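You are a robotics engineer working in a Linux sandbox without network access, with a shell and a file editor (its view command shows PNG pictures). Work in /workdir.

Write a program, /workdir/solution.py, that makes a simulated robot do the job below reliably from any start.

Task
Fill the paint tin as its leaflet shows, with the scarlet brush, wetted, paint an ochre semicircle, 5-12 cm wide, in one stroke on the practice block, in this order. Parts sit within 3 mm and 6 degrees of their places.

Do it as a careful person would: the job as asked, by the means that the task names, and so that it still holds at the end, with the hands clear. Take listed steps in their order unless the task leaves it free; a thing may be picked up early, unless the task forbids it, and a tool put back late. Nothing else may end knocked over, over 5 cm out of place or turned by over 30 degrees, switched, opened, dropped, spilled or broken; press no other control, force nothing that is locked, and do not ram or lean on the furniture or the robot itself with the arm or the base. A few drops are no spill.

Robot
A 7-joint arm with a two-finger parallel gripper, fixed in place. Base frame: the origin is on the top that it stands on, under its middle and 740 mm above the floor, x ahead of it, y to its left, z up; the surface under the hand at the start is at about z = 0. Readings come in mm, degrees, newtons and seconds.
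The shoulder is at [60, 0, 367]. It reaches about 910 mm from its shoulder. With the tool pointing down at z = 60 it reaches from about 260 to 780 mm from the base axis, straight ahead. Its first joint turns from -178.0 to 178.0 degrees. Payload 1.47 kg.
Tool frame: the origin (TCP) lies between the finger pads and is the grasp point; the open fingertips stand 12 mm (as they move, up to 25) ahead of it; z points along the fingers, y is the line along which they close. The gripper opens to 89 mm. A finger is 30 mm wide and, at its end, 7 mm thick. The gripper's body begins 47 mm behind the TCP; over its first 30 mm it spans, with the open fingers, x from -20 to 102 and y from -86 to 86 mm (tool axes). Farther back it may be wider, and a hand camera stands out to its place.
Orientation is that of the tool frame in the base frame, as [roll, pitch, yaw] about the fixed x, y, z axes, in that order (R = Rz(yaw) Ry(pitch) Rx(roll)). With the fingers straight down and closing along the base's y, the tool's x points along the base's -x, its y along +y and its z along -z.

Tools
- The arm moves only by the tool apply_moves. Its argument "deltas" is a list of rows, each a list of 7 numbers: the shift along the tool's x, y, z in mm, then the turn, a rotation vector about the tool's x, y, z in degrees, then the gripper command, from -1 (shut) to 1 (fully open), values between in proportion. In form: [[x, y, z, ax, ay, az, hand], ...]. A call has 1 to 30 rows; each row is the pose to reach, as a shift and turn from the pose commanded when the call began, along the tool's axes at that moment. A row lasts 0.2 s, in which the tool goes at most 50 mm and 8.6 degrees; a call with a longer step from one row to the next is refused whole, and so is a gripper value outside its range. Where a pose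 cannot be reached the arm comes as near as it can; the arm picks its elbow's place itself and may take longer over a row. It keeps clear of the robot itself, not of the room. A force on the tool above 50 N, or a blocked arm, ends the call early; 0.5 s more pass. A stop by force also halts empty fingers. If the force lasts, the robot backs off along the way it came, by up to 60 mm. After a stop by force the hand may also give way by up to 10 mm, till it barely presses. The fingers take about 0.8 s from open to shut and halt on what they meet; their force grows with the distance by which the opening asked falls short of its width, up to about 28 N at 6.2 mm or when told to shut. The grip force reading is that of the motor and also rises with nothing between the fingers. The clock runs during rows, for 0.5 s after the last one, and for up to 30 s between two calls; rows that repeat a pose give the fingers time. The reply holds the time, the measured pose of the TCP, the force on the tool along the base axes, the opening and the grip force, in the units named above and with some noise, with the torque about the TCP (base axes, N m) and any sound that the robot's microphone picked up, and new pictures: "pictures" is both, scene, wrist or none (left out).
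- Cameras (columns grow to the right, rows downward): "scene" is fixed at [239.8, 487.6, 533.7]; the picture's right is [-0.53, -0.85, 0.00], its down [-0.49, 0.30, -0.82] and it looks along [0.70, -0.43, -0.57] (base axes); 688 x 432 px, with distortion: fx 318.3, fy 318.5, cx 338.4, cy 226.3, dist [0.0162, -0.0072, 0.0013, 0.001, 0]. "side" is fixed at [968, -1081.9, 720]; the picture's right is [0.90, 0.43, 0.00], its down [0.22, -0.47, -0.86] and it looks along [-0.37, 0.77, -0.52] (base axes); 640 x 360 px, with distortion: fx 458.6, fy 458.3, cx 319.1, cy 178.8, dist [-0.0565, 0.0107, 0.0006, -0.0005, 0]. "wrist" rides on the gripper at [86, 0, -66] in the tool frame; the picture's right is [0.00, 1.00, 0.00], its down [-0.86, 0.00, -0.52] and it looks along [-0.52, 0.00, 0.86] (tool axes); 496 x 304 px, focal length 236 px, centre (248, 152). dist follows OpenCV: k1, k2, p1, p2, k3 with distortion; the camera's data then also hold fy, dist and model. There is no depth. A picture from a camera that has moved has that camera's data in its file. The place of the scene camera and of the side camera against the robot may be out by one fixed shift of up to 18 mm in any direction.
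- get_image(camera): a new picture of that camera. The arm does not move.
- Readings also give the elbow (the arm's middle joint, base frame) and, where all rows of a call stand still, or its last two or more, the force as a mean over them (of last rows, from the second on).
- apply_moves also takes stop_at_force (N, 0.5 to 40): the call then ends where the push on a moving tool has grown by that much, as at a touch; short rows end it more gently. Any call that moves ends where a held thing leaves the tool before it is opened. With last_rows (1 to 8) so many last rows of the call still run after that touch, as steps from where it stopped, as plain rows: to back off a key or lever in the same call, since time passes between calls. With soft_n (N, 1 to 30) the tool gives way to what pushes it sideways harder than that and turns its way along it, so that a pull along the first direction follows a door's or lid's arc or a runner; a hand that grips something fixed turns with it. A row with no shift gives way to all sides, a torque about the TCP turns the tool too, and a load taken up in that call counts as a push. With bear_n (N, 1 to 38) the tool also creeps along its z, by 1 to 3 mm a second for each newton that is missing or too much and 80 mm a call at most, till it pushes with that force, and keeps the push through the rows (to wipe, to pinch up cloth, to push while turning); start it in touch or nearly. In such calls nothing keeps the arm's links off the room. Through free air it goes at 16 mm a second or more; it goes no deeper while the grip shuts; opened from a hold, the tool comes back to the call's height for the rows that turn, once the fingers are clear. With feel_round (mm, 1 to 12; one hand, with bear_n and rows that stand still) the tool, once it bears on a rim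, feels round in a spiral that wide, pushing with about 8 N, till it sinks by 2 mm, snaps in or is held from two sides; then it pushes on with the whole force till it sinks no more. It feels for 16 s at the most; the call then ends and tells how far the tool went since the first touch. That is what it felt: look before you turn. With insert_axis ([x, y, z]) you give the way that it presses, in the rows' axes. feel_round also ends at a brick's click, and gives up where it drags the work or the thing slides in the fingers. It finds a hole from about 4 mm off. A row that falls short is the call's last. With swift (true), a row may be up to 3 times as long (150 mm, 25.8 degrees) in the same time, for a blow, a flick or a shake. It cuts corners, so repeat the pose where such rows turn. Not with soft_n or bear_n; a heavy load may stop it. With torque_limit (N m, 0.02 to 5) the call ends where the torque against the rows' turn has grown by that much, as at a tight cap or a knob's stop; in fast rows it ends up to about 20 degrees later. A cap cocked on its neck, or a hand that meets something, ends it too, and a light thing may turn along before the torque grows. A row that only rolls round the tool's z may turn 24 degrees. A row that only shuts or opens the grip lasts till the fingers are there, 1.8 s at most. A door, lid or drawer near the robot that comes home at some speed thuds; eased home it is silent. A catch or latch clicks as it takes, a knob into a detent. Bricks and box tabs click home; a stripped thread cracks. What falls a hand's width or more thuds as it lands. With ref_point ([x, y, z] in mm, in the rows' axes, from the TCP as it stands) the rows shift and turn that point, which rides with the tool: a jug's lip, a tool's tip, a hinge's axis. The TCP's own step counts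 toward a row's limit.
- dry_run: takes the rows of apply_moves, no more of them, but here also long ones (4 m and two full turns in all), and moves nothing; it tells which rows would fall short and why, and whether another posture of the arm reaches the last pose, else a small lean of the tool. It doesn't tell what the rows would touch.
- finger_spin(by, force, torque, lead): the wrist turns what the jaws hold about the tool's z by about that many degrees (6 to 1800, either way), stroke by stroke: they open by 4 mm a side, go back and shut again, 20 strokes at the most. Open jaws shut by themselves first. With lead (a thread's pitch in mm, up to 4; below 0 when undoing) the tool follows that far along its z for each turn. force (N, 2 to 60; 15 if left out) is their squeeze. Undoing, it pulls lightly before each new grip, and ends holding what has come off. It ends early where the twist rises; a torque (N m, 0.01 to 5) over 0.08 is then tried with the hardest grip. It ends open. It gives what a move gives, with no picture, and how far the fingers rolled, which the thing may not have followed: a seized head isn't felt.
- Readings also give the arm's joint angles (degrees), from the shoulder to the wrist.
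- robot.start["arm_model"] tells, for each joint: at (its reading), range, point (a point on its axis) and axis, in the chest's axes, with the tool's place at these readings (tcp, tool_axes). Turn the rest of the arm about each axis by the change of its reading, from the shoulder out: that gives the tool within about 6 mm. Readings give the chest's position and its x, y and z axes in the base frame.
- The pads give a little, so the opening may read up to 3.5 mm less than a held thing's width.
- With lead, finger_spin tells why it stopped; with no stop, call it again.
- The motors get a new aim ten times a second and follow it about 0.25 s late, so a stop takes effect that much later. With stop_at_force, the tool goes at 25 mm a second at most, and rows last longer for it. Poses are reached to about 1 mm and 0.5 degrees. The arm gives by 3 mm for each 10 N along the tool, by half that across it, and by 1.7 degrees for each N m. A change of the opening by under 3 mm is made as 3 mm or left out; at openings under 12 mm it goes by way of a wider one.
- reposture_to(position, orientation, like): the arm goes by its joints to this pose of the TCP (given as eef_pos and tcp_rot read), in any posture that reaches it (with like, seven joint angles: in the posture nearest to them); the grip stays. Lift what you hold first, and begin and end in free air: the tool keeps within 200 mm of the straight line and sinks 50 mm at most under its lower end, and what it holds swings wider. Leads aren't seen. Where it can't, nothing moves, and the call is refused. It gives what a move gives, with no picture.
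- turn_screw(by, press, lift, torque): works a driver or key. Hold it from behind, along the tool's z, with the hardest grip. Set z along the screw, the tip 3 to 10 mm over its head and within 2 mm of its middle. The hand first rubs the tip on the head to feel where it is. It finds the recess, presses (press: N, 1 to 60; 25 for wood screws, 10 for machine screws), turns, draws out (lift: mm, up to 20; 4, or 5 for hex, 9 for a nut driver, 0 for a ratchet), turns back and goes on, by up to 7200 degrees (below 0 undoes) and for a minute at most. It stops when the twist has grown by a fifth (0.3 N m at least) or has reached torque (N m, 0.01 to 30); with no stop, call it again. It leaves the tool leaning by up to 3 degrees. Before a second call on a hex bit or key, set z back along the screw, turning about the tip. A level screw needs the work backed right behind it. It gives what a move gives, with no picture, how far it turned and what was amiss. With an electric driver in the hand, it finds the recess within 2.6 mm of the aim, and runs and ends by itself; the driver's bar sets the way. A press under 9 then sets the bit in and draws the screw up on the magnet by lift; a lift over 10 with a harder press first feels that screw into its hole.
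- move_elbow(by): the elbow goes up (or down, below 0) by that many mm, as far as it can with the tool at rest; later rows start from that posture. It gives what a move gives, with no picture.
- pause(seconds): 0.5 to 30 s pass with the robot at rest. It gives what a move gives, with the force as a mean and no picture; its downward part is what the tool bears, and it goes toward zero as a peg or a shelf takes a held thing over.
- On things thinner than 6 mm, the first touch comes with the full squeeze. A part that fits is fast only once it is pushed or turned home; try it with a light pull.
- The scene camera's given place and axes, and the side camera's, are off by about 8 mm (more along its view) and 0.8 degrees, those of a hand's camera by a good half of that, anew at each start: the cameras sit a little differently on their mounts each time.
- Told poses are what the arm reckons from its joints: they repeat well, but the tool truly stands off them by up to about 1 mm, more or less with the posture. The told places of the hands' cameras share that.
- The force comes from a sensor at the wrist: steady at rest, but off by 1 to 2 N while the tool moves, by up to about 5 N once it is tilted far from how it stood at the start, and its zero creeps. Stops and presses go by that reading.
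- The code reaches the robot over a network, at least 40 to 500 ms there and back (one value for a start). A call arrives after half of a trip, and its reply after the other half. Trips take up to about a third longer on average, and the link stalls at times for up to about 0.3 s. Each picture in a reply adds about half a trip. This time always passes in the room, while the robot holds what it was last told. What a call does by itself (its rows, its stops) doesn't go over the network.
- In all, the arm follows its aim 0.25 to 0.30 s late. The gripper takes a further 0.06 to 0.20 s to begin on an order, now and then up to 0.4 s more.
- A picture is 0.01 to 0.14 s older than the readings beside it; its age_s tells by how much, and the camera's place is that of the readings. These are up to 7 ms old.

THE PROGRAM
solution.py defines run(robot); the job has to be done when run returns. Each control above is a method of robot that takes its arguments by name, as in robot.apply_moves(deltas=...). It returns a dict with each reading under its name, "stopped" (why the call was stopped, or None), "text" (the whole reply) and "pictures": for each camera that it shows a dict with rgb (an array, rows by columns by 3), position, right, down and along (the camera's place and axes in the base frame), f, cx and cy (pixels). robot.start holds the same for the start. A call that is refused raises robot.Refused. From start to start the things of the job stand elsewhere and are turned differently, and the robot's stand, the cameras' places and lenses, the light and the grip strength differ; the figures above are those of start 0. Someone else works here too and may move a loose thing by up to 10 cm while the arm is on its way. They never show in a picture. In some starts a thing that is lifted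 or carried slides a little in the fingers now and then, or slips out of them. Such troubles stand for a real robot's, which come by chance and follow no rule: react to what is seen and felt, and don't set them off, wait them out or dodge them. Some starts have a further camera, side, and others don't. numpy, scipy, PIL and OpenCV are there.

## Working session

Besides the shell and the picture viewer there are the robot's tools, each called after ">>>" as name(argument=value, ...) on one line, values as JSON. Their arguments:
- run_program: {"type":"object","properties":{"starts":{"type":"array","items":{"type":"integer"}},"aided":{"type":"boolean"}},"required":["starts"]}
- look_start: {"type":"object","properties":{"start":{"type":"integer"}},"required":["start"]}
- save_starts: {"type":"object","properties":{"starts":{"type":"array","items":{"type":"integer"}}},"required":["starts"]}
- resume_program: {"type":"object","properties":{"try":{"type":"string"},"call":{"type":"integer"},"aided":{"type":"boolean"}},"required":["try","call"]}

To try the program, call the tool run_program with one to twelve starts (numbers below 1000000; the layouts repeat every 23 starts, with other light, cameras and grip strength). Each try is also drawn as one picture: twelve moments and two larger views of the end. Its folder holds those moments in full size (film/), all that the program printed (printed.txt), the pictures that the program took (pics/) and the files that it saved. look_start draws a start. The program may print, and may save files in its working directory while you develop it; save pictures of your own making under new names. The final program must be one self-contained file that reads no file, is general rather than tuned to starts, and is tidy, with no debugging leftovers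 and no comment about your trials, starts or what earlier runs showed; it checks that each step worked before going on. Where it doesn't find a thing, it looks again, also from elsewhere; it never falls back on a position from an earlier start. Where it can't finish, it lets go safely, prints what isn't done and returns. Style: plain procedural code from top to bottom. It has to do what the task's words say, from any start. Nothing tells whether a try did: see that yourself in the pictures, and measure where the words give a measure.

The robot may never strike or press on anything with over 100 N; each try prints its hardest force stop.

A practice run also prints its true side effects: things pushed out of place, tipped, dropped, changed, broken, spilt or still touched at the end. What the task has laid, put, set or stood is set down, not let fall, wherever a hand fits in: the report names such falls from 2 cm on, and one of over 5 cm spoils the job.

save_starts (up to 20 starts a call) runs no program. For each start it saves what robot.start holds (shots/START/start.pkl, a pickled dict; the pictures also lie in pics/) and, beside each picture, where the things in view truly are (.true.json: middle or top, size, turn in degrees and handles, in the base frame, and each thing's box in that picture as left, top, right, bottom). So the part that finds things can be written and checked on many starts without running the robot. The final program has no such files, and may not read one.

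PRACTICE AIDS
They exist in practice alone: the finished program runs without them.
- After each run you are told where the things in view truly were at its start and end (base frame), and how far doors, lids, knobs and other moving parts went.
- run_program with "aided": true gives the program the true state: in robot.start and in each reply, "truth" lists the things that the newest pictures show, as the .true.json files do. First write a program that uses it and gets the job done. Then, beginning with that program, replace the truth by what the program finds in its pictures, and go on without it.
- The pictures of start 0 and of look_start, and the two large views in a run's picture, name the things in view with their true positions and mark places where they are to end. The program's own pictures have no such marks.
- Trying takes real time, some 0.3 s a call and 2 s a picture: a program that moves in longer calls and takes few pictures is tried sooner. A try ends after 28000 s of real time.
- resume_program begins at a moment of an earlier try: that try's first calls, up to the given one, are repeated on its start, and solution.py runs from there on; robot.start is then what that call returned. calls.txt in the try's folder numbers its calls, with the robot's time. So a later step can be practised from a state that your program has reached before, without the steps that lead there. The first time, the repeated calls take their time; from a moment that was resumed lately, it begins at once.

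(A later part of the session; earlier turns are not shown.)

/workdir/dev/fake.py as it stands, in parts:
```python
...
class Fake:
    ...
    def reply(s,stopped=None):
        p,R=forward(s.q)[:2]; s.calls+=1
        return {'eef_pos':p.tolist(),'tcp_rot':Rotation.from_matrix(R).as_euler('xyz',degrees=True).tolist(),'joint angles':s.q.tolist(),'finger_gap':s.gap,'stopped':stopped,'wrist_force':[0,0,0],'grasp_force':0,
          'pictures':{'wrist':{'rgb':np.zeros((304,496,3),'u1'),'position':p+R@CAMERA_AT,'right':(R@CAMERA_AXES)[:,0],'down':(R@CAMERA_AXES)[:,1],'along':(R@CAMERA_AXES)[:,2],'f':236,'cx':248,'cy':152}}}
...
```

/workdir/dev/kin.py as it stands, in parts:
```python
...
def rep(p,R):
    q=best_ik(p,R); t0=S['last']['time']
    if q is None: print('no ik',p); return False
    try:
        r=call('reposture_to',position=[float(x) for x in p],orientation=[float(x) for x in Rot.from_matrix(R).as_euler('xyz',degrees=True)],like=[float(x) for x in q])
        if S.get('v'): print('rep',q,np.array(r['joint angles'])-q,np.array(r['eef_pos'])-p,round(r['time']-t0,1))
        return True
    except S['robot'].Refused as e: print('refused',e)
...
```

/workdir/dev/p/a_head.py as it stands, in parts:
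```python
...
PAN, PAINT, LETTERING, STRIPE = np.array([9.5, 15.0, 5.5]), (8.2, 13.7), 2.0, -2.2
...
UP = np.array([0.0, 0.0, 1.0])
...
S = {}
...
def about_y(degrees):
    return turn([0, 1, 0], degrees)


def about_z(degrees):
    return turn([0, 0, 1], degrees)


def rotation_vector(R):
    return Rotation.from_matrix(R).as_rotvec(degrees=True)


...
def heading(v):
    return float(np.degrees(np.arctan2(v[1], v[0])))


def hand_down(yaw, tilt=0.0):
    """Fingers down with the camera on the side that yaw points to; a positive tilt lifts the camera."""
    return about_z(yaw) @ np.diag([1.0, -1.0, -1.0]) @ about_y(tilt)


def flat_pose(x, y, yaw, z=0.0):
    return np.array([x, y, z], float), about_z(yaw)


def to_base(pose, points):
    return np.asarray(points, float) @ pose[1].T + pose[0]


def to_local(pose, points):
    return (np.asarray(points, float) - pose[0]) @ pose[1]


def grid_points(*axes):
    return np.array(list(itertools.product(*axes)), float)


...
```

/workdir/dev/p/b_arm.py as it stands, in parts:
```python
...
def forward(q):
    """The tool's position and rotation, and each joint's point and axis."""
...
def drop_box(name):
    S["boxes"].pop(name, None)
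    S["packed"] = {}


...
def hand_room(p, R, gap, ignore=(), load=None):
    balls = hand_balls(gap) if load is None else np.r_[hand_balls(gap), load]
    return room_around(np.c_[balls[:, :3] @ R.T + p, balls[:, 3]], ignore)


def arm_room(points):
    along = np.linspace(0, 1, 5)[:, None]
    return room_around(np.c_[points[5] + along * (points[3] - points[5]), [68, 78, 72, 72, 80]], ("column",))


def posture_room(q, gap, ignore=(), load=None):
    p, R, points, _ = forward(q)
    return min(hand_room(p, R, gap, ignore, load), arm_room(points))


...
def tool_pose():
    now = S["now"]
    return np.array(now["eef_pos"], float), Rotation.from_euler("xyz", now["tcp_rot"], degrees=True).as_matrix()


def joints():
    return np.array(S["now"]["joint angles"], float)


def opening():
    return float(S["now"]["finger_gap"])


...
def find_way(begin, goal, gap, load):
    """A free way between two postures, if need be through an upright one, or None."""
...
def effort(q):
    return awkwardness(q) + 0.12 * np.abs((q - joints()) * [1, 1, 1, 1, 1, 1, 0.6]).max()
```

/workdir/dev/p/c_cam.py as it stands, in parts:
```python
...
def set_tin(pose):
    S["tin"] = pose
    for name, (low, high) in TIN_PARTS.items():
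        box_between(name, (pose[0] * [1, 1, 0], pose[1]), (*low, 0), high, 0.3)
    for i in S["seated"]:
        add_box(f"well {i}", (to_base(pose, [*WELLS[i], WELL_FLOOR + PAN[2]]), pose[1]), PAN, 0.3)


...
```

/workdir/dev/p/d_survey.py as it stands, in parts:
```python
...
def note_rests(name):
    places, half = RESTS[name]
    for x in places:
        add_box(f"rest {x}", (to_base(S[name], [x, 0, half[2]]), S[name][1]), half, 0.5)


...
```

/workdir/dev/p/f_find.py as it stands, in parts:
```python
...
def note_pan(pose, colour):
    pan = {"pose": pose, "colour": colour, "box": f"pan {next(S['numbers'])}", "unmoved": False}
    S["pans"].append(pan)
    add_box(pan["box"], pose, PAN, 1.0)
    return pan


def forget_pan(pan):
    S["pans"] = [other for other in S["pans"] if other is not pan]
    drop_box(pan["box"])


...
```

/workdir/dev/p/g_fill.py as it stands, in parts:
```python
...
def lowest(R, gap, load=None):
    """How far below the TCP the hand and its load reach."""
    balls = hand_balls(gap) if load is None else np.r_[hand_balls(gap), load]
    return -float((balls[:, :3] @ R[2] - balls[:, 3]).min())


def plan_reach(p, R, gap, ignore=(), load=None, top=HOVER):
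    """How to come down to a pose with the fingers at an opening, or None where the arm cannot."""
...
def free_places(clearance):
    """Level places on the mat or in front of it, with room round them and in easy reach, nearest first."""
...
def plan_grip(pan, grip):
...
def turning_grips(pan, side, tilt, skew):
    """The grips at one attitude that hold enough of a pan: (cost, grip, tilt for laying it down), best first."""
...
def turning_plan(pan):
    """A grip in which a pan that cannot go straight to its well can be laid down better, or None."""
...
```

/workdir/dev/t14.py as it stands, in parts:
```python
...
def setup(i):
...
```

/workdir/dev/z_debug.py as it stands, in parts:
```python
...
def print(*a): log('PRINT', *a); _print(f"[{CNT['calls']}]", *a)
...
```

```bash
cd /workdir && grep -n "travel(\|travel_if_free(\|carry_to(\|find_way(" dev/p/*.py | cut -c1-170; cat dev/p/h_paint.py | sed -n 1,420p
```

```text
dev/p/b_arm.py:271:def find_way(begin, goal, gap, load):
dev/p/b_arm.py:283:def travel_if_free(goal):
dev/p/b_arm.py:285:    route = None if goal is None else find_way(joints(), goal, opening(), S["load"])
dev/p/b_arm.py:294:def travel(goal):
dev/p/b_arm.py:295:    if not travel_if_free(goal):
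dev/p/c_cam.py:111:        if travel_if_free(look_posture(np.asarray(target, float), distance + farther, slant, aside)):
dev/p/c_cam.py:301:        if not travel_if_free(posture_for(p, hand_down(bearing, 25), opening())):
dev/p/c_cam.py:322:    return fit_mount([look() for q in sorted(shots, key=lambda q: q[6]) if travel_if_free(q)], tin)
dev/p/f_find.py:146:        travel(before["posture"])
dev/p/g_fill.py:26:    travel(reach["hover"])
dev/p/g_fill.py:71:def carry_to(reach):
dev/p/g_fill.py:74:    travel(reach["hover"])
dev/p/g_fill.py:107:            carry_to(reach)
dev/p/g_fill.py:296:        carry_to(plan_for())
dev/p/h_paint.py:187:    carry_to(plan)
dev/p/h_paint.py:197:    carry_to(plan)
dev/p/h_paint.py:282:    carry_to(plan)
dev/p/z_collect.py:14:def travel(q):
dev/p/z_collect.py:16:    try: _travel(q)
# ---------------------------------------------------------------- painting
#
# A hold on the brush is (side, tilt, aside, ahead, lever): side 0 has the camera towards the handle's end
# and 180 towards the tip, and tilt is the tool's tilt at which the brush lies level. Under a push of a few
# newtons the brush pivots between the pads, about a point that lies aside and ahead of the TCP and a
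# lever's length from the tip. So the tip is kept on a surface by rolling the hand steadily about that
# point, by the "feed".

def brush_tool(hold, tip, yaw, slope, feed=0.0):
    """The tool's pose with the brush's tip at a point and its handle rising at a slope towards yaw."""
    side, tilt, aside, ahead, lever = hold
    sign = -1 if side else 1
    R = hand_down(yaw + side, tilt + (slope + feed) * sign)
    return tip + about_z(yaw) @ about_y(-slope) @ [lever, 0, 0] + R @ [aside * sign, 0, -ahead], R


def pivoted(hold, feed):
    side, tilt, *pivot = hold
    return side, tilt + feed * (-1 if side else 1), *pivot


def on_brush(hold, along, across=(0,)):
    """Points of the held brush in the tool's frame, by their distances from its tip and from its axis."""
    return to_local(brush_tool(hold, np.zeros(3), 0, 0), grid_points(along, across, (0,)))


def brush_balls(hold):
    along = np.arange(0, 201, 12.5)
    return np.c_[on_brush(hold, along), np.minimum(along / 3, 5)]


def keep_brush(hold):
    S["hold"], S["load"] = hold, brush_balls(hold)


def measure_brush(view):
    """Note how far the brush has slid in the fingers, by where its scarlet handle begins."""
    along = np.arange(30, 62, 0.25)
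    points = to_base(tool_pose(), on_brush(S["hold"], along, np.arange(-2, 2.1, 0.5)))
    rgb = seen_at(view, points)[0].reshape(len(along), -1, 3)
    redness = np.median((rgb[..., 0] - rgb[..., 1]) / (rgb.sum(axis=2) + 30), axis=1)
    rise = gaussian_filter1d(redness, 4, order=1)
    if rise.max() < 0.012:
        raise Trouble("the brush does not show in the fingers as it should")
    keep_brush((*S["hold"][:4], S["hold"][4] + FERRULE_END - along[rise.argmax()]))


def lying_brush_tool(hold, pose, level):
    return brush_tool(hold, to_base(pose, [-100, 0, level]), heading(pose[1][:, 0]), 0)


def steepening_feed(hold):
    """The feed that brings the brush as near the fingers' direction as it can be pressed."""
    return hold[1] - 45


def steepening_path(hold, yaw, slope):
    """Each path is a list of (tip, slope, feed). This one presses the handle's end on a free place."""
    tip = S["free place"] + 2.5 * UP - about_z(yaw) @ about_y(-slope) @ [200, 0, 0]
    return [(tip, slope, feed) for feed in np.linspace(0, steepening_feed(hold) - 1.5, 16)]


def dipping_path(hold, yaw, slope):
    return [(S["cup"][0] - about_z(yaw) @ [11, 0, 0] + UP * 30, slope, 0)]


def rubbing_path(hold, yaw, slope):
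    return [(to_base(well_pose(OCHRE), [0, 5 * np.sin(k * np.pi / 4), PAN[2]]), slope, feed)
            for k, feed in enumerate(np.linspace(2, RUB_FEED + 1, 73))]


def chatter(path, yaw):
    """How apt the tip is to hop, as it does where a steep brush is pushed along."""
    return max(-(b[0] - a[0]) @ about_z(yaw)[:, 0] / (np.linalg.norm(b[0] - a[0]) + 0.1) * np.tan(np.radians(a[1]))
               for a, b in zip(path, path[1:] + path[-1:]))


def paper_frame(place):
    """A frame at a place on the practice block, which faces the way that the tin does."""
    centre, R = S["block"]
    R = R @ about_z(180 * (R[:, 0] @ S["tin"][1][:, 0] < 0))
    return to_base((centre, R), [*place, PAPER_TOP]), R


def stroke_path(hold, yaw, slope):
    """The semicircle, gone round in the smoothest way."""
    angles = np.linspace(0, np.pi, 10)
    figure = np.r_[np.c_[-np.cos(angles), np.sin(angles), 0 * angles], grid_points((0.33, -0.33, -1), (0,), (0,))]
    paths = []
    for mirror, order in itertools.product((1, -1), (1, -1)):
        tips = FIGURE_RADIUS * (figure[::order] * [mirror, 1, 1] - [0, 0.5, 0])
        tips = to_base(paper_frame(S["figure place"]), tips)
        run = np.r_[0, np.cumsum(np.linalg.norm(np.diff(tips, axis=0), axis=1))]
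        landing = [(tips[0], slope, feed) for feed in (-6, -3, 0)]
        paths.append(landing + [(tip, slope + (LAST_SLOPE - slope) * part, 3 + (STROKE_FEED - 3) * part)
                                for tip, part in zip(tips, run / run[-1])])
    return min(paths, key=lambda path: chatter(path, yaw))


# For each stage: its path, the slopes that suit it, and the height from which the brush comes down.
STAGES = {"steepen": (steepening_path, (-25, -21), HOVER), "dip": (dipping_path, (50, 45, 55), CUP_TOP + 20),
          "rub": (rubbing_path, (40, 35), HOVER), "stroke": (stroke_path, (27, 31, 35, 39), HOVER)}


def plan_stage(name, hold):
    """The direction and slope of the brush in which the arm best does a stage, or None."""
    path_for, slopes, top = STAGES[name]
    load, plans = brush_balls(hold), []
    for slope, yaw in itertools.product(slopes, range(0, 360, 20)):
        path = path_for(hold, yaw, slope)
        poses = [brush_tool(hold, tip, yaw, *rest) for tip, *rest in path]
        checked = poses[::len(poses) // 17 + 1] + [poses[-1], (poses[-1][0] + 30 * UP, poses[-1][1])]
        raised = load[to_base(poses[0], load[:, :3])[:, 2] > top + 20]
        room = min(hand_room(*pose, 10, ("clutter",), raised) for pose in checked)
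        reach = plan_reach(*poses[0], 10, (), load, top) if room > 3 else None
        end = reach and follow_poses(reach["hover"], checked, 10, ("clutter",), room=1, margin=8)
        if end is not None and within_limits(reach["hover"], 8):
            cost = awkwardness(reach["hover"]) + awkwardness(end) + 3 * abs(slopes[0] - slope) + 2 * max(0, 20 - room)
            cost += 80 * chatter(path, yaw) * (name == "stroke")
            plans.append({**reach, "yaw": yaw, "slope": slope, "start": path[0][0], "poses": poses, "cost": cost})
    return min(plans, key=lambda plan: plan["cost"] + 0.5 * effort(plan["hover"]), default=None)


def brush_grips(places):
    """The ways to take the brush at distances from its tip, each as deep in the fingers as the floor allows."""
    level, plans = brush_level(), []
    for along, side, tilt in itertools.product(places, (180, 0), (0, 10, 19, 22, 26, 31)):
        floor = max(*levels_near(to_base(S["brush"], [along - 100, 0, 0]), 20), 0 if brush_on_rests() else level - 5)
        aside = 15 - tilt / 6
        grip, lever = (side, -tilt if side else tilt, aside), along - aside
        p, R = lying_brush_tool((*grip, tip_ahead(10), lever), S["brush"], level)
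        depth = min(12, (p[2] - lowest(R, 10) - floor - 1.5) / -R[2, 2])
        hold = *grip, tip_ahead(10) - depth, lever
        reach = plan_reach(*lying_brush_tool(hold, S["brush"], level), 30, ("brush",), brush_balls(hold))
        if depth > 1 and reach is not None:
            cost = 2 * awkwardness(reach["hover"]) + 3 * (12 - depth) + abs(along - BRUSH_GRIP)
            plans.append({**reach, "hold": hold, "cost": cost})
    return plans


def painting_grips():
    """Choose a blank place on the block: the grips, with the tip in the camera's sight, that do for all stages."""
    grips = [plan for plan in brush_grips([BRUSH_GRIP]) if plan["hold"][0] == 180]
    blank = [place for place in FIGURE_PLACES if place not in S["figures"]]
    for place in sorted(blank, key=lambda place: abs(np.linalg.norm(paper_frame(place)[0] - S["shoulder"]) - 600)):
        S["figure place"], plans = place, []
        for plan in grips:
            stages = [plan_stage(name, pivoted(plan["hold"], steepening_feed(plan["hold"]) + feed))
                      for name, feed in (("dip", 0), ("rub", 0), ("stroke", RUB_FEED))]
            if all(stages):
                plans.append({**plan, "cost": plan["cost"] + sum(stage["cost"] for stage in stages)})
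        if plans:
            return plans
    raise Trouble("no blank place on the block can be painted on")


def brush_on_rests():
    x, y, _ = to_local(S["brush home"], S["brush"][0])
    return abs(x) < 30 and abs(y) < 5 and S["brush"][1][:, 0] @ S["brush home"][1][:, 0] > 0.99


def brush_level():
    """The height of the brush's middle: on its rests, or on the highest things on both sides of its balance."""
    if brush_on_rests():
        return BRUSH_LEVEL
    along = range(-95, 96, 10)
    points = to_base(S["brush"], grid_points(along, (0,), (0,)))
    floor = {x: TRAY_TOP if on_tin(point) else levels_near(point, 0)[0] for x, point in zip(along, points)}
    return 5 + max(np.interp(-10, (a, b), (floor[a], floor[b])) for a in along for b in along if a < -10 < b)


def take_brush(plans):
    if not plans:
        raise Trouble("no way to hold the brush")
    plan = min(plans, key=lambda option: option["cost"])
    score, pose = refine_thing("brush", [hover_over(plan)], S["brush"], brush_level())
    if score < 0.45 or abs(to_local(S["brush"], pose[0])[1]) > 4:
        raise Trouble("the brush is no longer as it was")
    drop_box("brush")
    take(plan, 9.7)
    S["held"] = "brush"
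    keep_brush(plan["hold"])


def go_to_stage(name):
    plan = plan_stage(name, S["hold"])
    carry_to(plan)
    return plan


def steepen_brush():
    """Pivot the brush in the fingers, so that its tip points more nearly the way that they do."""
    plans = []
    for S["free place"] in free_places(60)[S["chance"].integers(3):39:3]:
        plans.append(plan_stage("steepen", S["hold"]))
    plan = min(filter(None, plans), key=lambda option: option["cost"], default=None)
    carry_to(plan)
    if move_to(*plan["poses"][0], 8, stop_at_force=8) or run_rows(plan["poses"], stop_at_force=15):
        raise Trouble("the brush did not pivot")
    keep_brush(pivoted(S["hold"], steepening_feed(S["hold"])))
    withdraw()


def wet_brush():
    plan = go_to_stage("dip")
    p, R = plan["tool"]
    move_to(p + plan["lift"], R)
    if move_to(p, R, 5, stop_at_force=4):
        raise Trouble("the brush met something in the cup")
    command("pause", seconds=1.5)
    check_hold()
    withdraw(10)


def lift_brush(feed, level):
    keep_brush(pivoted(S["hold"], feed))
    move_by(UP * (HOVER - level + 3), 8)
    S["way out"] = None


def take_up_paint():
    """Feel for the ochre paint with the tip, and rub on it."""
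    find_tin_again()
    plan = go_to_stage("rub")
    measure_brush(look())
    yaw, slope = plan["yaw"], plan["slope"]
    path = rubbing_path(S["hold"], yaw, slope)
    high = touch_down(*brush_tool(S["hold"], path[0][0], yaw, slope), 2, 9)
    if abs(high) > 8:
        raise Trouble("the tip did not meet the paint where it should")
    keep_brush(pivoted(S["hold"], -np.degrees(high / S["hold"][4] / np.cos(np.radians(slope)))))
    for first in range(0, len(path), 25):
        run_rows([brush_tool(S["hold"], tip, yaw, *rest) for tip, *rest in path[first:first + 25]], stop_at_force=15)
    lift_brush(RUB_FEED, WELL_FLOOR + 2 * PAN[2])


def tuft_is_ochre(view):
    """Whether the held brush's tuft shows a strong yellow, against the white of the block."""
    points = to_base(tool_pose(), on_brush(S["hold"], TUFT + np.arange(-4, 4.1, 0.5), np.arange(-4, 4.1, 0.5)))
    tuft = seen_at(view, points)[0] / S["white"]
    paper = seen_at(view, level_grid(S["block"], -BLOCK, BLOCK, PAPER_TOP, 3))[0].mean(axis=2)
    return np.percentile(tuft[:, 0] - tuft[:, 2], 85) > 0.45 * np.percentile(paper, 75)


def make_stroke():
    """The whole figure in one slow call, from above the paper to above it again."""
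    view = find_again("block", 230)
    measure_brush(view)
    if not tuft_is_ochre(view):
        raise Trouble("the brush did not take up enough paint")
    plan = go_to_stage("stroke")
    poses, S["figures"][S["figure place"]] = plan["poses"], plan["start"]
    stopped = run_rows(poses + [(poses[-1][0] + 8 * UP, poses[-1][1])], stop_at_force=20)
    lift_brush(STROKE_FEED - 1, PAPER_TOP)
    if stopped:
        raise Trouble("the stroke was cut short")


def plan_laying(hold, pose, level):
    """How to lay the brush down at a pose, or None. Where the hand cannot tilt enough, it is pressed level there."""
    side, level_at, *pivot = hold
    for lean in sorted(range(-45, 46), key=abs):
        tool = lying_brush_tool((side, level_at + lean, *pivot), pose, level)
        reach = plan_reach(*tool, 26, ("brush",), brush_balls(hold))
        if reach is not None and hand_room(*tool, 10, ("clutter", "brush")) > 1:
            return {**reach, "pose": pose, "force": 11 if lean else 4}
    return None


def plan_return(hold):
    """How to lay the brush on its rests with the fingers between them, or None."""
    along = hold[2] + hold[4]
    home = to_base(S["brush home"], [np.clip(along, 93, 123) - along, 0, 0]), S["brush home"][1]
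    return plan_laying(hold, home, BRUSH_LEVEL)


def return_brush():
    """Lay the brush on its rests; where its hold does not allow that, on a free place, to be taken anew."""
    plan = plan_return(S["hold"])
    for place in free_places(100):
        plan = plan or plan_laying(S["hold"], (place * [1, 1, 0], S["brush home"][1]), place[2] + 15)
    carry_to(plan)
    touch_down(*plan["tool"], plan["force"], 1.5)
    let_go(26)
    set_thing("brush", plan["pose"])


def put_brush_away():
    """See that the brush lies on its rests, and put it there if it does not."""
    find_again("brush", 200)
    if brush_on_rests():
        return True
    take_brush([plan for plan in brush_grips([BRUSH_GRIP, 72, 130]) if plan_return(plan["hold"])])
    return_brush()
    return False


def is_one_line(rgb, excused):
    """Whether a picture, at a pixel to the mm, shows a closed line of paint over 5 cm wide, and unbroken.

    Where the tip has hopped, the line has a gap, a neck, or a narrow dark spot where its parts overlap.
    """
    line = warmth(rgb) > np.percentile(warmth(rgb)[~excused], 15) + 0.06
    core = distance_transform_edt(np.pad(line | excused, 1))[1:-1, 1:-1] > 4.5
    enclosed = binary_fill_holes(core) & ~line & ~excused
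    if enclosed.sum() < 80 or np.count_nonzero(line.sum(axis=0) > 3) < 55:
        return False
    density = np.log(np.median(rgb[enclosed, 1]) / (cv2.GaussianBlur(rgb[..., 1], (0, 0), 0.6) + 1))
    broad = cv2.morphologyEx(density, cv2.MORPH_OPEN, cv2.getStructuringElement(cv2.MORPH_ELLIPSE, (11, 11)))
    spots = density - broad > 0.47 * np.maximum(broad, np.median(density[core & ~excused]))
    return np.sum(spots & core & ~excused) < 4


def semicircle_shows():
    """Look at the last figure on the block. Its two ends may overlap."""
    place, start = list(S["figures"].items())[-1]
    set_opening(89)
    view = find_again("block", 230)
    points = level_grid(paper_frame(place), (-42, -30), (42, 30), 0, 1)
    rgb, visible = seen_at(view, points)
    return is_one_line(rgb, ~visible | (np.linalg.norm(points - start, axis=2) < 17))


def paint():
    """One try at the semicircle, on a blank place of the block: True once it shows there."""
    if S["figures"] and semicircle_shows():
        return True
    find_again("block", 230)
    find_again("cup", 190)
    if not put_brush_away():
        return False
    take_brush(painting_grips())
    steepen_brush()
    wet_brush()
    take_up_paint()
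    make_stroke()
    return_brush()
    return semicircle_shows()
```

```bash
cd /workdir && cat dev/t14.py | head -40; sed -n 85,125p dev/p/c_cam.py; sed -n 125,165p dev/p/f_find.py
```

```text
exec(open('dev/off.py').read()); exec(open('dev/fake.py').read())
# planning with true poses
def setup(i):
    T,tin=fake(i); r=S['robot']; set_up(r); set_tin(tin); room_obstacles(); keep_above(CLUTTER_TOP)
    S['mat']=(to_base(tin,[0,75,0]),tin[1]); S['mat half']=np.array([400,160.]); box_between('mat',S['mat'],[-400,-160,0],[400,160,12],.5); leaflet_box(tin,-220,220,266)
    for n,xy in (('block',(205,-10)),('cup',(150,140)),('tube',(-200,150)),('brush',(275,90))): set_thing(n,(to_base(tin,[*xy,0]),tin[1]))
    for k,n in enumerate(NAMES):
        t=T[n+' whole pan']; R=about_z(t['yaw']); c=np.array(t['centre'],float); l=to_local(tin,c)
        if t['tilt'] in (90,180): R=R@about_y(t['tilt']); c[2]=round(c[2]-4)//12*12+(9.5 if t['tilt']==90 else 5.5)
        elif t['tilt']: R=turn(tin[1][:,0],t['tilt']*(1 if l[1]<0 else -1))@R; c[2]=np.abs(R[2])@PAN
        else: c[2]=t['foot_top_z'][0]+5.5
        note_pan((c,R),k)
    return T
if __name__=='__main__':
  for i in map(int,sys.argv[1:]):
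    setup(i); out=[]; t=time.time()
    for k in range(12):
        pan=pan_for(k); plan=direct_plan(k,pan) or turning_plan(pan)
        if plan is None: out.append(f'{k}:NONE'); forget_pan(pan); continue
        try:
            set_opening(plan['gap']); travel(plan['hover']); forget_pan(pan); S['load']=plan['load']; S['width']=0; set_opening(pan_width(plan['grip'][0]))
            if 'side' in plan: carry_to(plan_seating(k,plan['side'],S['load'])); S['way out']=None; S['load']=None
            else:
                pl=set_aside(plan['laying tilt']); out.append(f"{k}:t{tilt_of(pan['pose']):.0f} g{np.round(plan['grip']).astype(int).tolist()} l{plan['laying tilt']:.0f} c{plan['cost']:.0f}")
        except Trouble as e: out.append(f'{k}:{e}'); S['load']=None
        S['seated'].add(k); set_tin(S['tin'])
    print(i,round(time.time()-t),S['robot'].calls,' | '.join(out))
        R = hand_down(outward + yaw, tilt)
        line = R @ CAMERA_AXES @ unit([0, -0.08 + aside, 1])
        off = np.degrees(np.arccos(np.clip(line @ slant, -1, 1)))
        options.append((off + 0.15 * abs(tilt), target - distance * line - R @ CAMERA_AT, R))
    best = (np.inf, None)
    for cost, p, R in sorted(options, key=lambda option: option[0]):
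        if cost > best[0] - 3:
            break
        q = posture_for(p, R, opening(), load=S["load"], room=12)
        if q is not None and not stand_hides(p + R @ CAMERA_AT, target):
            best = min(best, (cost + 0.35 * effort(q), q), key=lambda option: option[0])
    return best[1]


def stand_hides(eye, points, margin=8.0):
    """Where the robot's own stand lies between the eye and the points."""
    hidden = np.zeros(np.shape(points)[:-1], bool)
    for name in ("stand", "foot", "column"):
        centre, _, half, _ = S["boxes"][name]
        ends = np.array([centre + side * (half + margin) - points for side in (-1, 1)]) / (eye - points + 1e-9)
        hidden |= np.maximum(ends.min(axis=0).max(axis=-1), 0) < np.minimum(ends.max(axis=0).min(axis=-1), 1)
    return hidden


def look_at(target, distance, slant=None, aside=0.0):
    for farther in (0, 40, 90, 160):
        if travel_if_free(look_posture(np.asarray(target, float), distance + farther, slant, aside)):
            return look()
    raise Trouble("no place to look from")


def contrasts(rgb):
    red, green, blue = rgb[..., 0], rgb[..., 1], rgb[..., 2]
    return np.stack([(red + green + blue) / 3, red - green, 0.8 * ((red + green) / 2 - blue)], axis=-1)


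def from_above(views, points):
    """The colours at level points, each from the picture that shows it most steeply, and where any does."""
    rgb, nearest = np.zeros(points.shape, np.float32), np.full(points.shape[:-1], np.inf)
    for view in views:
        colour, visible = seen_at(view, points)
    return enough()


def look_round(place):
    """Examine a place, and whatever else stands out near it."""
    examine(place)
    spots = loose_spots([look_at(place * [1, 1, 0], 220)])
    examine_spots([spot for spot in spots if np.linalg.norm((spot - place)[:2]) < 90][:3], lambda: False)


def pan_for(i):
    """The loose pan of a colour, or else one whose colour is in doubt, or None."""
    wanted = [pan for pan in S["pans"] if pan["colour"] == i]
    doubtful = [pan for pan in S["pans"] if pan["colour"] is None or known_colours().count(pan["colour"]) > 1]
    return (wanted[::-1] + sorted(doubtful, key=lambda pan: -tilt_of(pan["pose"])) + [None])[0]


def search_for_pans(enough):
    """Go over the bench again, from where the hand is outwards, until enough() holds."""
    here = tool_pose()[0]
    for before in sorted(S["survey"], key=lambda view: np.linalg.norm(on_level(view, view["centre"], 0) - here)):
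        travel(before["posture"])
        if examine_spots(new_spots(before, look())[:5], enough):
            return
    if examine_spots(loose_spots(survey(240, S["tin"][1] @ [0, 0.35, -1]))[:30], enough):
        return
    if not examine_spots([pose[0] for pose in known_pans(here, 1000)], enough, 0):
        raise Trouble("a pan was not found")


def check_pan(pan, view):
    """Measure a pan again from just above it; where it does not show, look at the place more closely."""
    centre, R = pan["pose"]
    foot = centre - UP * (np.abs(R[2]) @ PAN)
    if tilt_of(pan["pose"]) < 1 and unit(view["pose"][0] - centre)[2] > 0.5:
        score, pose = flat_pan([view], centre, 4.8, [foot[2]])
        pose = pose[0], pose[1] @ about_z(180 * (pose[1][:, 0] @ R[:, 0] < 0))
        same = colour_of([view], pose) in (pan["colour"], WHITE, None)
    else:
        score, seen = search_pan([view], foot[None], R[None], np.array([1, 1, 0.3, 2, 2, 2]), [(1, 80, 0.6)] * 4)
        pose, same = pan["pose"], np.linalg.norm(seen[0] - centre) < 4
```

```bash
cd /workdir && cat > dev/t96.py <<'EOF'
__name__='x'; exec(open('dev/t14.py').read())
np.set_printoptions(suppress=True, precision=0, linewidth=200)
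now=pickle.load(open('runs/088_start152/now.pkl','rb'))
def scene():
    setup(14)
    for p in list(S['pans']): forget_pan(p)
    S['seated']={0,1,2,3}; set_tin(S['tin']); note_rests('tube'); note_rests('brush')
    for k,(x,y,z,a) in enumerate([(177,678,18,28),(262,777,18,-131),(251,672,18,18),(90,344,6,46),(192,585,18,73),(99,727,6,50),(312,530,18,42)]):
        note_pan(flat_pose(x,y,a,z),5+k)
    S['robot'].q=np.array(now['joint angles']); S['robot'].gap=30; S['now']=S['robot'].reply(); S['grip']=30/44.5-1
    p,R=tool_pose(); c=np.array([132,606,57.]); Rp=about_z(8)@about_y(90)
    S['load']=np.c_[to_local((p,R),to_base((c,Rp),grid_points((-1,1),(-1,1),(-1,1))*PAN)),np.zeros(8)]; S['width']=30; S['held']='pan'
if __name__=='x' and len(sys.argv)==1:
  scene(); print(S['tin'][0],heading(S['tin'][1][:,0]),tool_pose()[0],posture_room(joints(),30,(),S['load']))
  for tilt in (-45,-30,0,20,28,38,50):
    load, gap, yaw = S["load"], opening() + 12, heading(tool_pose()[1][:, 1]) + 90
    middle=load[:,:3].mean(axis=0); n=0
    for place in free_places(50)[:60]:
        reaches=[]
        for R in (hand_down(yaw + more, tilt) for more in range(0, 360, 45)):
            p = place - R @ middle * [1, 1, 0] - UP * (load[:, :3] @ R[2] - load[:, 3]).min()
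            reaches.append(plan_reach(p, R, gap, (), load))
        if any(reaches):
            rs=sorted(filter(None,reaches),key=lambda o:effort(o['hover']))
            print(tilt,place,rs[0]['hover'],''.join('.' if find_way(joints(),r['hover'],30,load) else 'X' for r in rs)); n+=1
            if n>2: break
EOF
python3 dev/t96.py
```

```text
[230. 410.   0.] -90.0 [120. 604.  77.] 11.350396209892978
-30 [ 85. 530.   0.] [79. 54.  3. 78. 12. 75. 23.] ...X...
-30 [ 85. 550.   0.] [79. 58.  3. 69. 12. 79. 24.] .......
-30 [ 85. 510.   0.] [79. 50.  3. 85. 12. 72. 22.] ...X...
0 [ 85. 530.   0.] [ 88.  35.   0. 114.   0.  32. 125.] ........
0 [ 85. 550.   0.] [ 88.  38.   0. 108.   0.  34. 125.] ........
0 [ 85. 510.   0.] [ 88.  32.   0. 118.   0.  29. 125.] ........
20 [ 85. 530.   0.] [ 97.  44.  -4.  97. -15.  54. 142.] .....
20 [ 85. 550.   0.] [ 97.  47.  -4.  91. -15.  56. 141.] .....
20 [ 85. 510.   0.] [ 97.  41.  -4. 103. -16.  51. 143.] .....
```

```bash
cd /workdir && cat > dev/t97.py <<'EOF'
import sys; sys.argv=['x','no']; exec(open('dev/t96.py').read())
for roll in (90,-90):
  scene(); S['load']=None; S['held']=None
  pan=note_pan((np.array([132,606,9.5]),about_z(8)@about_y(roll)),4)
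  p,R=tool_pose()
  for side in (0,180):
   for tilt in range(-180,180,10):
    for cost,grip,laying in turning_grips(pan,side,tilt,0)[:9:3]:
      plan=plan_grip(pan,grip)
      if plan is None or np.linalg.norm(rotation_vector(R.T@plan['tool'][1]))>6: continue
      load=plan['load']; gap=42; yaw=heading(R[:,1])+90; middle=load[:,:3].mean(axis=0); n=0
      box=S['boxes'][pan['box']]; drop_box(pan['box'])
      print(roll,np.round(grip,1),laying,round(cost,1),'room now',posture_room(joints(),30,(),load))
      for place in free_places(50)[:60]:
        reaches=[]
        for R2 in (hand_down(yaw + more, laying) for more in range(0, 360, 45)):
            p2 = place - R2 @ middle * [1, 1, 0] - UP * (load[:, :3] @ R2[2] - load[:, 3]).min()
            reaches.append(plan_reach(p2, R2, gap, (), load))
        if any(reaches):
            rs=sorted(filter(None,reaches),key=lambda o:effort(o['hover']))
            print('   ',place,rs[0]['hover'],''.join('.' if find_way(joints(),r['hover'],30,load) else 'X' for r in rs)); n+=1
            if n>2: break
      S['boxes'][pan['box']]=box; S['packed']={}
EOF
python3 dev/t97.py
```

```text
90 [  0. 110.   0.   0.   2.] 20.0 34.9 room now 8.788182426985728
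    [ 85. 530.   0.] [ 97.  43.  -4.  98. -15.  54. 142.] .....
    [ 85. 550.   0.] [ 96.  46.  -4.  92. -15.  56. 141.] ......
    [ 85. 510.   0.] [ 97.  40.  -4. 103. -16.  51. 143.] .....
90 [  0. 110.   0.   4.   0.] 20.0 35.6 room now 5.908938230249632
    [ 85. 530.   0.] [ 96.  42.  -4.  98. -16.  54. 141.] ......
    [ 85. 550.   0.] [ 96.  46.  -4.  92. -15.  56. 140.] ......
    [ 85. 510.   0.] [ 97.  39.  -4. 104. -16.  51. 142.] .....
90 [  0. 110.   0.  -8.   0.] 20.0 35.7 room now 10.370145145351657
    [ 85. 530.   0.] [ 97.  44.  -4.  96. -15.  54. 142.] .....
    [ 85. 550.   0.] [ 97.  47.  -4.  90. -15.  57. 141.] .....
    [ 85. 510.   0.] [ 97.  41.  -4. 102. -16.  52. 143.] .....Traceback (most recent call last):
  File "/workdir/dev/t97.py", line 3, in <module>
    scene(); S['load']=None; S['held']=None
    ~~~~~^^
  File "<string>", line 5, in scene
  File "<string>", line 4, in setup
  File "<string>", line 21, in fake
  File "<string>", line 8, in offline
TypeError: 'numpy.ndarray' object is not callable
```

```bash
cd /workdir && sed -i "s/load=plan\['load'\]/ld=plan['load']/; s/middle=load\[/middle=ld[/; s/(),load)/(),ld)/; s/(load\[:, :3\] @ R2\[2\] - load\[:, 3\])/(ld[:, :3] @ R2[2] - ld[:, 3])/; s/(), load)/(), ld)/; s/30,load)/30,ld)/; s/\[:9:3\]/[:9]/; s/n>2/n>1/" dev/t97.py && python3 dev/t97.py
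```

```text
90 [  0. 110.   0.   0.   2.] 20.0 34.9 room now 8.788182426985728
    [ 85. 530.   0.] [ 97.  43.  -4.  98. -15.  54. 142.] .....
    [ 85. 550.   0.] [ 96.  46.  -4.  92. -15.  56. 141.] ......
90 [  0. 110.   0.   8.   2.] 20.0 34.9 room now 5.814044483584368
    [ 85. 530.   0.] [ 96.  42.  -4.  99. -16.  53. 141.] ......
    [ 85. 550.   0.] [ 96.  45.  -4.  93. -15.  56. 140.] ......
90 [  0. 110.   0.  -4.   0.] 20.0 35.6 room now 8.883076173650984
    [ 85. 530.   0.] [ 97.  44.  -4.  97. -15.  54. 142.] .....
    [ 85. 550.   0.] [ 97.  47.  -4.  91. -15.  57. 141.] .....
90 [  0. 110.   0.   4.   0.] 20.0 35.6 room now 5.908938230249632
    [ 85. 530.   0.] [ 96.  42.  -4.  98. -16.  54. 141.] ......
    [ 85. 550.   0.] [ 96.  46.  -4.  92. -15.  56. 140.] ......
90 [  0. 110.   0.   0.   2.] 10.0 35.7 room now 8.788182426985728
    [ 85. 530.   0.] [ 92.  38.  -3. 107.  -9.  42. 135.] .......
    [ 85. 550.   0.] [ 92.  41.  -2. 101.  -9.  44. 134.] .......
90 [  0. 110.   0.   8.   2.] 10.0 35.7 room now 5.814044483584368
    [ 85. 530.   0.] [ 92.  37.  -3. 108. -10.  41. 135.] .......
    [ 85. 550.   0.] [ 92.  40.  -3. 103.  -9.  44. 134.] .......
90 [  0. 110.   0.  -8.   0.] 20.0 35.7 room now 10.370145145351657
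    [ 85. 530.   0.] [ 97.  44.  -4.  96. -15.  54. 142.] .....
    [ 85. 550.   0.] [ 97.  47.  -4.  90. -15.  57. 141.] .....
90 [  0. 110.   0.  12.   1.] 20.0 35.8 room now 3.6308878993659803
    [ 85. 530.   0.] [ 96.  41.  -4. 100. -16.  53. 141.] ......
    [ 85. 550.   0.] [ 96.  45.  -4.  94. -15.  56. 140.] ......
90 [  0. 110.   0.   8.   2.] 30.0 36.1 room now 5.814044483584368
    [ 85. 530.   0.] [100.  48.  -4.  89. -20.  66. 145.] X.....
    [ 85. 550.   0.] [ 99.  52.  -4.  82. -19.  69. 144.] ......
-90 [  0. -70.   0.  -4.   0.] -40.0 8.4 room now 8.883076173650991
    [ 85. 530.   0.] [103.  57.  -5.  75. -23.  79. -33.] X..
    [ 85. 550.   0.] [102.  62.  -5.  67. -22.  83. -35.] X..
-90 [  0. -70.   0.  -8.   0.] -40.0 8.5 room now 10.370145145351671
    [ 85. 530.   0.] [77. 65.  3. 59. 14. 92. 23.] .X....
    [ 85. 550.   0.] [102.  61.  -5.  68. -22.  82. -35.] X..
-90 [  0. -70.   0.   0.  -2.] -40.0 10.1 room now 5.201020600749153
    [ 85. 530.   0.] [103.  58.  -5.  74. -22.  80. -33.] X..
    [ 85. 550.   0.] [103.  63.  -5.  65. -22.  83. -35.] X..
-90 [  0. -70.   0.   0.   1.] -30.0 10.1 room now 8.59128232269795
    [ 85. 530.   0.] [79. 55.  3. 76. 12. 76. 23.] ...X...
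    [ 85. 550.   0.] [79. 59.  3. 68. 12. 80. 24.] .......
-90 [  0. -70.   0.  -4.   0.] -30.0 10.8 room now 8.883076173650991
    [ 85. 530.   0.] [79. 54.  3. 77. 12. 76. 23.] ...X...
    [ 85. 550.   0.] [79. 59.  3. 69. 12. 79. 24.] .......
-90 [  0. -70.   0.  -8.   0.] -30.0 10.9 room now 10.370145145351671
    [ 85. 530.   0.] [79. 53.  3. 78. 12. 75. 23.] ...X...
    [ 85. 550.   0.] [80. 58.  3. 70. 12. 79. 24.] .......
-90 [  0. -70.   0.   4.  -1.] -30.0 11.3 room now 4.96081937517507
    [ 85. 530.   0.] [79. 56.  3. 75. 12. 77. 23.] ...X...
    [ 85. 550.   0.] [79. 60.  3. 66. 12. 81. 24.] .......
-90 [  0. -70.   0. -12.  -2.] -40.0 12.2 room now 10.465038892016935
    [ 85. 530.   0.] [77. 64.  3. 60. 14. 92. 23.] .X....
    [ 85. 550.   0.] [102.  60.  -5.  69. -22.  82. -35.] X..
-90 [  0. -70.   0.   8.  -3.] -30.0 13.7 room now 1.3303564276521769
    [ 85. 530.   0.] [79. 57.  3. 73. 12. 78. 23.] ...X...
    [ 85. 550.   0.] [79. 62.  3. 64. 11. 82. 24.] .......
```

```bash
cd /workdir && cat > dev/t98.py <<'EOF'
import sys; sys.argv=['x','no']; exec(open('dev/t96.py').read())
scene(); S['load']=None
pan=note_pan((np.array([132,606,9.5]),about_z(8)@about_y(-90)),4)
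plan=turning_plan(pan); print(plan['grip'],plan['laying tilt']); ld=plan['load']; forget_pan(pan); p,R=tool_pose()
place=free_places(50)[0]; yaw=heading(R[:,1])+90; middle=ld[:,:3].mean(axis=0)
rs=[]
for R2 in (hand_down(yaw + more, -40) for more in range(0, 360, 45)):
    p2 = place - R2 @ middle * [1, 1, 0] - UP * (ld[:, :3] @ R2[2] - ld[:, 3]).min()
    rs.append(plan_reach(p2, R2, 42, (), ld))
r=min(filter(None,rs),key=lambda o:effort(o['hover'])); goal=r['hover']; print('goal',goal,forward(goal)[0],posture_room(goal,30,(),ld))
def wif(route,gap,load):
    first, last = (posture_room(q, gap, (), load) for q in (route[0], route[-1]))
    start, end = forward(route[0])[0], forward(route[-1])[0]
    for k,(a, b) in enumerate(zip(route, route[1:])):
        count = int(np.ceil(np.abs((b - a) * [3, 3, 2, 2, 1, 1, 0.5]).max() / 4)) + 1
        for t in np.arange(1, count + 1) / count:
            q = a + t * (b - a); p,R,pts,_ = forward(q)
            need = min(7, first - 1 + 0.1 * np.linalg.norm(p - start), last - 1 + 0.1 * np.linalg.norm(p - end))
            if posture_room(q, gap, (), load) < need:
                who=min(S['boxes'],key=lambda n:hand_room(p,R,gap,tuple(m for m in S['boxes'] if m!=n),load))
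                print('  leg',k,'of',len(route)-1,'t %.2f'%t,p,'need %.1f hand %.1f arm %.1f'%(need,hand_room(p,R,gap,(),load),arm_room(pts)),who); return False
    print('  free'); return True
way_is_free=wif
print(find_way(joints(),goal,30,ld))
EOF
python3 dev/t98.py
```

```text
(180, 80, 0, 8, np.float64(3.75)) 50.0Traceback (most recent call last):
  File "/workdir/dev/t98.py", line 10, in <module>
    r=min(filter(None,rs),key=lambda o:effort(o['hover'])); goal=r['hover']; print('goal',goal,forward(goal)[0],posture_room(goal,30,(),ld))
ValueError: min() iterable argument is empty
```

```bash
cd /workdir && sed -i "s/plan=turning_plan(pan); print(plan\['grip'\],plan\['laying tilt'\]);/plan=plan_grip(pan,[g for c,g,l in turning_grips(pan,0,-70,0)][0]);/" dev/t98.py && python3 dev/t98.py
```

```text
goal [103.  57.  -5.  75. -23.  79. -33.] [ 75. 538.  77.] 2.286463092706569
  leg 0 of 1 t 0.05 [118. 602.  75.] need 7.0 hand 6.5 arm 22.3 clutter
  leg 1 of 3 t 0.83 [ 84. 551.  93.] need 3.5 hand 21.2 arm 3.1 clutter
  leg 1 of 3 t 0.56 [ 97. 571. 115.] need 6.8 hand 39.9 arm 6.7 clutter
  leg 1 of 3 t 0.33 [103. 515. 116.] need 6.5 hand 42.4 arm 5.0 clutter
  leg 1 of 3 t 0.50 [100. 574. 160.] need 7.0 hand 84.9 arm 5.5 clutter
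  leg 1 of 3 t 0.44 [ 97. 488. 160.] need 7.0 hand 85.7 arm 6.4 clutter
  leg 1 of 3 t 0.56 [ 93. 510. 230.] need 7.0 hand 155.1 arm 6.3 clutter
  leg 1 of 3 t 0.67 [ 84. 392. 231.] need 7.0 hand 156.9 arm 5.8 clutter
  leg 1 of 3 t 0.44 [ 88. 362. 311.] need 7.0 hand 121.5 arm 6.0 post
  free
  leg 1 of 3 t 0.25 [ 14. 494. 180.] need 7.0 hand 106.2 arm 6.5 clutter
  leg 2 of 5 t 0.31 [ 16. 496. 197.] need 7.0 hand 122.7 arm 6.8 clutter
  leg 2 of 5 t 0.40 [ 19. 499. 217.] need 7.0 hand 142.7 arm 6.9 clutter
  leg 0 of 5 t 0.43 [ -8. 406. 275.] need 7.0 hand 124.3 arm 6.5 post
  leg 2 of 5 t 0.53 [ 23. 504. 254.] need 7.0 hand 180.0 arm 7.0 clutter
  leg 0 of 5 t 0.37 [ -8. 405. 290.] need 7.0 hand 123.5 arm 5.8 post
  leg 0 of 5 t 0.56 [ -9. 410. 344.] need 7.0 hand 128.7 arm 6.3 post
  leg 0 of 5 t 0.30 [ -9. 410. 307.] need 7.0 hand 128.3 arm 6.9 post
  leg 0 of 5 t 0.41 [ -9. 411. 356.] need 7.0 hand 129.5 arm 6.3 post
  free
  leg 1 of 3 t 0.56 [ 38. 506. 162.] need 7.0 hand 87.2 arm 6.6 clutter
  leg 2 of 5 t 0.62 [ 39. 508. 179.] need 7.0 hand 103.5 arm 6.5 clutter
  leg 2 of 5 t 0.67 [ 40. 510. 201.] need 7.0 hand 126.0 arm 7.0 clutter
  leg 3 of 5 t 0.07 [ 51. 451. 177.] need 7.0 hand 102.2 arm 5.5 clutter
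  leg 2 of 5 t 0.80 [ 44. 514. 238.] need 7.0 hand 162.9 arm 6.4 clutter
  leg 3 of 5 t 0.14 [ 53. 433. 217.] need 7.0 hand 143.3 arm 5.9 clutter
  leg 3 of 5 t 0.08 [ 52. 462. 291.] need 7.0 hand 216.4 arm 6.2 clutter
  leg 2 of 5 t 0.08 [ 38. 331. 350.] need 7.0 hand 84.8 arm 6.2 post
  leg 1 of 5 t 1.00 [ 37. 329. 434.] need 7.0 hand 83.0 arm 6.2 post
  leg 1 of 2 t 0.85 [-29. 447. 242.] need -0.1 hand 169.8 arm -0.5 clutter
  leg 2 of 4 t 1.00 [-38. 429. 272.] need -0.4 hand 157.6 arm -0.4 post
  leg 2 of 4 t 0.80 [-25. 453. 283.] need 1.7 hand 177.2 arm 1.1 post
  leg 2 of 4 t 0.67 [ -3. 399. 273.] need 2.7 hand 128.1 arm 0.5 post
  leg 2 of 4 t 0.63 [-13. 472. 314.] need 5.5 hand 191.8 arm 4.9 post
  leg 2 of 4 t 0.50 [ 10. 397. 304.] need 5.4 hand 125.0 arm 3.1 post
  leg 2 of 4 t 0.59 [ -0. 417. 380.] need 7.0 hand 142.7 arm 4.5 post
  leg 2 of 4 t 0.40 [ 22. 352. 359.] need 7.0 hand 88.5 arm 6.4 post
  leg 2 of 4 t 0.50 [ 17. 329. 448.] need 7.0 hand 73.6 arm 6.4 post
  leg 0 of 3 t 0.06 [-37. 433. 250.] need -1.9 hand 161.3 arm -2.3 post
  leg 0 of 5 t 1.00 [-38. 429. 272.] need -0.4 hand 157.6 arm -0.4 post
  leg 0 of 5 t 0.50 [-38. 430. 275.] need -0.1 hand 158.2 arm -0.4 post
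  leg 0 of 5 t 0.21 [-35. 415. 264.] need -0.5 hand 143.8 arm -1.6 post
  leg 0 of 5 t 0.17 [-38. 431. 267.] need -0.9 hand 159.1 arm -1.0 post
  leg 0 of 5 t 0.16 [-35. 417. 269.] need -0.3 hand 145.7 arm -0.9 post
  leg 0 of 5 t 0.25 [-36. 422. 294.] need 1.8 hand 150.0 arm 0.0 post
  leg 0 of 5 t 0.13 [-36. 420. 276.] need 0.2 hand 148.3 arm 0.0 post
  leg 0 of 5 t 0.18 [-37. 423. 298.] need 2.3 hand 151.1 arm 0.4 post
None
```

```bash
cd /workdir
cat > dev/t99.py <<'EOF'
__name__='x'; exec(open('dev/t14.py').read())
np.set_printoptions(suppress=True, precision=0, linewidth=200)
tot=bad=0; t0=time.time()
for i in map(int,sys.argv[2:]):
    setup(i); rng=np.random.default_rng(i); H=[]
    while len(H)<int(sys.argv[1]):
        pl=to_base(S['tin'],[rng.uniform(-420,380),rng.uniform(-260,230),0])*[1,1,0]
        R=hand_down(rng.uniform(0,360),rng.choice([0,0,-45,-40,-30,-20,20,35,50,60]))
        p=pl+UP*(14+lowest(R,42))
        r=plan_reach(p,R,42)
        if r: H.append(r['hover'])
    n=0
    for a,b in zip(H,H[1:]):
        tot+=1
        if find_way(a,b,42,None) is None:
            bad+=1; n+=1
            if n<4: print('  ',a,b,'arm %.0f %.0f'%(arm_room(forward(a)[2]),arm_room(forward(b)[2])),'hand %.0f %.0f'%tuple(hand_room(*forward(q)[:2],42) for q in (a,b)),forward(a)[0],forward(b)[0])
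    print(i,n,flush=True)
print('bad',bad,'of',tot,round(time.time()-t0),'s')
EOF
(timeout 560 python3 dev/t99.py 150 0 1 2 3 4 5 6 7 8 9 10 > /tmp/a.txt &  timeout 560 python3 dev/t99.py 150 11 12 13 14 15 16 17 18 19 20 21 22 > /tmp/b.txt; wait); cat /tmp/a.txt /tmp/b.txt
```

```text
0 0
1 0
2 0
   [102.  61.  -2.  68.  -8.  90. -11.] [ 100.   67.  -21.   74.  -22.    6. -124.] arm 6 35 hand 10 10 [  1. 499.  74.] [126. 768.  74.]
3 1
4 0
   [100.  56.   3.  85. 101.   1.  75.] [101.  32. -10. 125. -61.  34. 137.] arm 6 10 hand 10 10 [-26. 695.  74.] [138. 472.  74.]
5 1
6 0
7 0
8 0
9 0
10 0
bad 2 of 1639 75 s
11 0
12 0
13 0
14 0
   [106.  64. -16.  74. -55.  42. 117.] [ 87.  46. -13. 117.  20. -15.   6.] arm 5 65 hand 10 10 [123. 708.  73.] [283. 578.  74.]
15 1
   [  62.   24.    8.  138.   62.   37. -148.] [  60.   32.  -28.  158.   62.  -18. -154.] arm 110 120 hand 10 10 [112. 395.  74.] [398. -16.  74.]
   [  60.   32.  -28.  158.   62.  -18. -154.] [ 88.  22.  -0. 139.  -0.  18. -16.] arm 120 43 hand 10 10 [398. -16.  74.] [ 76. 416.  70.]
16 2
17 0
   [ 28.   2.   0. 178.  -0.   1. 105.] [108.  42. -54. 166.  34.   3.  80.] arm 123 9 hand 10 10 [252. 102.  70.] [345.  42.  74.]
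   [108.  42. -54. 166.  34.   3.  80.] [ -0.  34.   0. 149.  -1. -38.  -0.] arm 9 129 hand 10 10 [345.  42.  74.] [531.   2.  74.]
18 2
   [103.  62.  -2.  69. -12.  97. 166.] [ 96.  17.   0. 149.   0.  13.  73.] arm 4 23 hand 10 10 [ 24. 465.  73.] [ 24. 366.  70.]
   [101.  45.  -7.  98. -25.  36. 101.] [ 97.  22.   0. 141.   0.  18.  30.] arm 4 18 hand 10 10 [ 67. 600.  74.] [  9. 407.  70.]
19 2
20 0
   [104.  60. -13.  77. -44.  41. -71.] [ 91.  30. -15. 129. -39.  17. 102.] arm 6 47 hand 10 10 [102. 689.  74.] [198. 466.  74.]
   [103.  57.  -7.  88. -33.  85. 153.] [ 86.  46.  -6.  95. -23.  44. 114.] arm 4 62 hand 10 10 [152. 450.  71.] [206. 572.  74.]
21 2
   [ 54.  42.  -0. 103.  -0.  35. -98.] [  87.   18.  -24.  172.   62.  -14. -147.] arm 152 66 hand 10 10 [399. 459.  70.] [286. 101.  74.]
   [100.  33. -13. 130. -67.  47. 155.] [ 81.  17. -24. 174.  63. -15.  36.] arm 13 79 hand 10 10 [225. 393.  73.] [285.  66.  74.]
   [ 81.  17. -24. 174.  63. -15.  36.] [ 30.  23.   5. 141.  32.  52.  16.] arm 79 181 hand 10 10 [285.  66.  74.] [236. 225.  74.]
22 3
bad 12 of 1788 83 s
```

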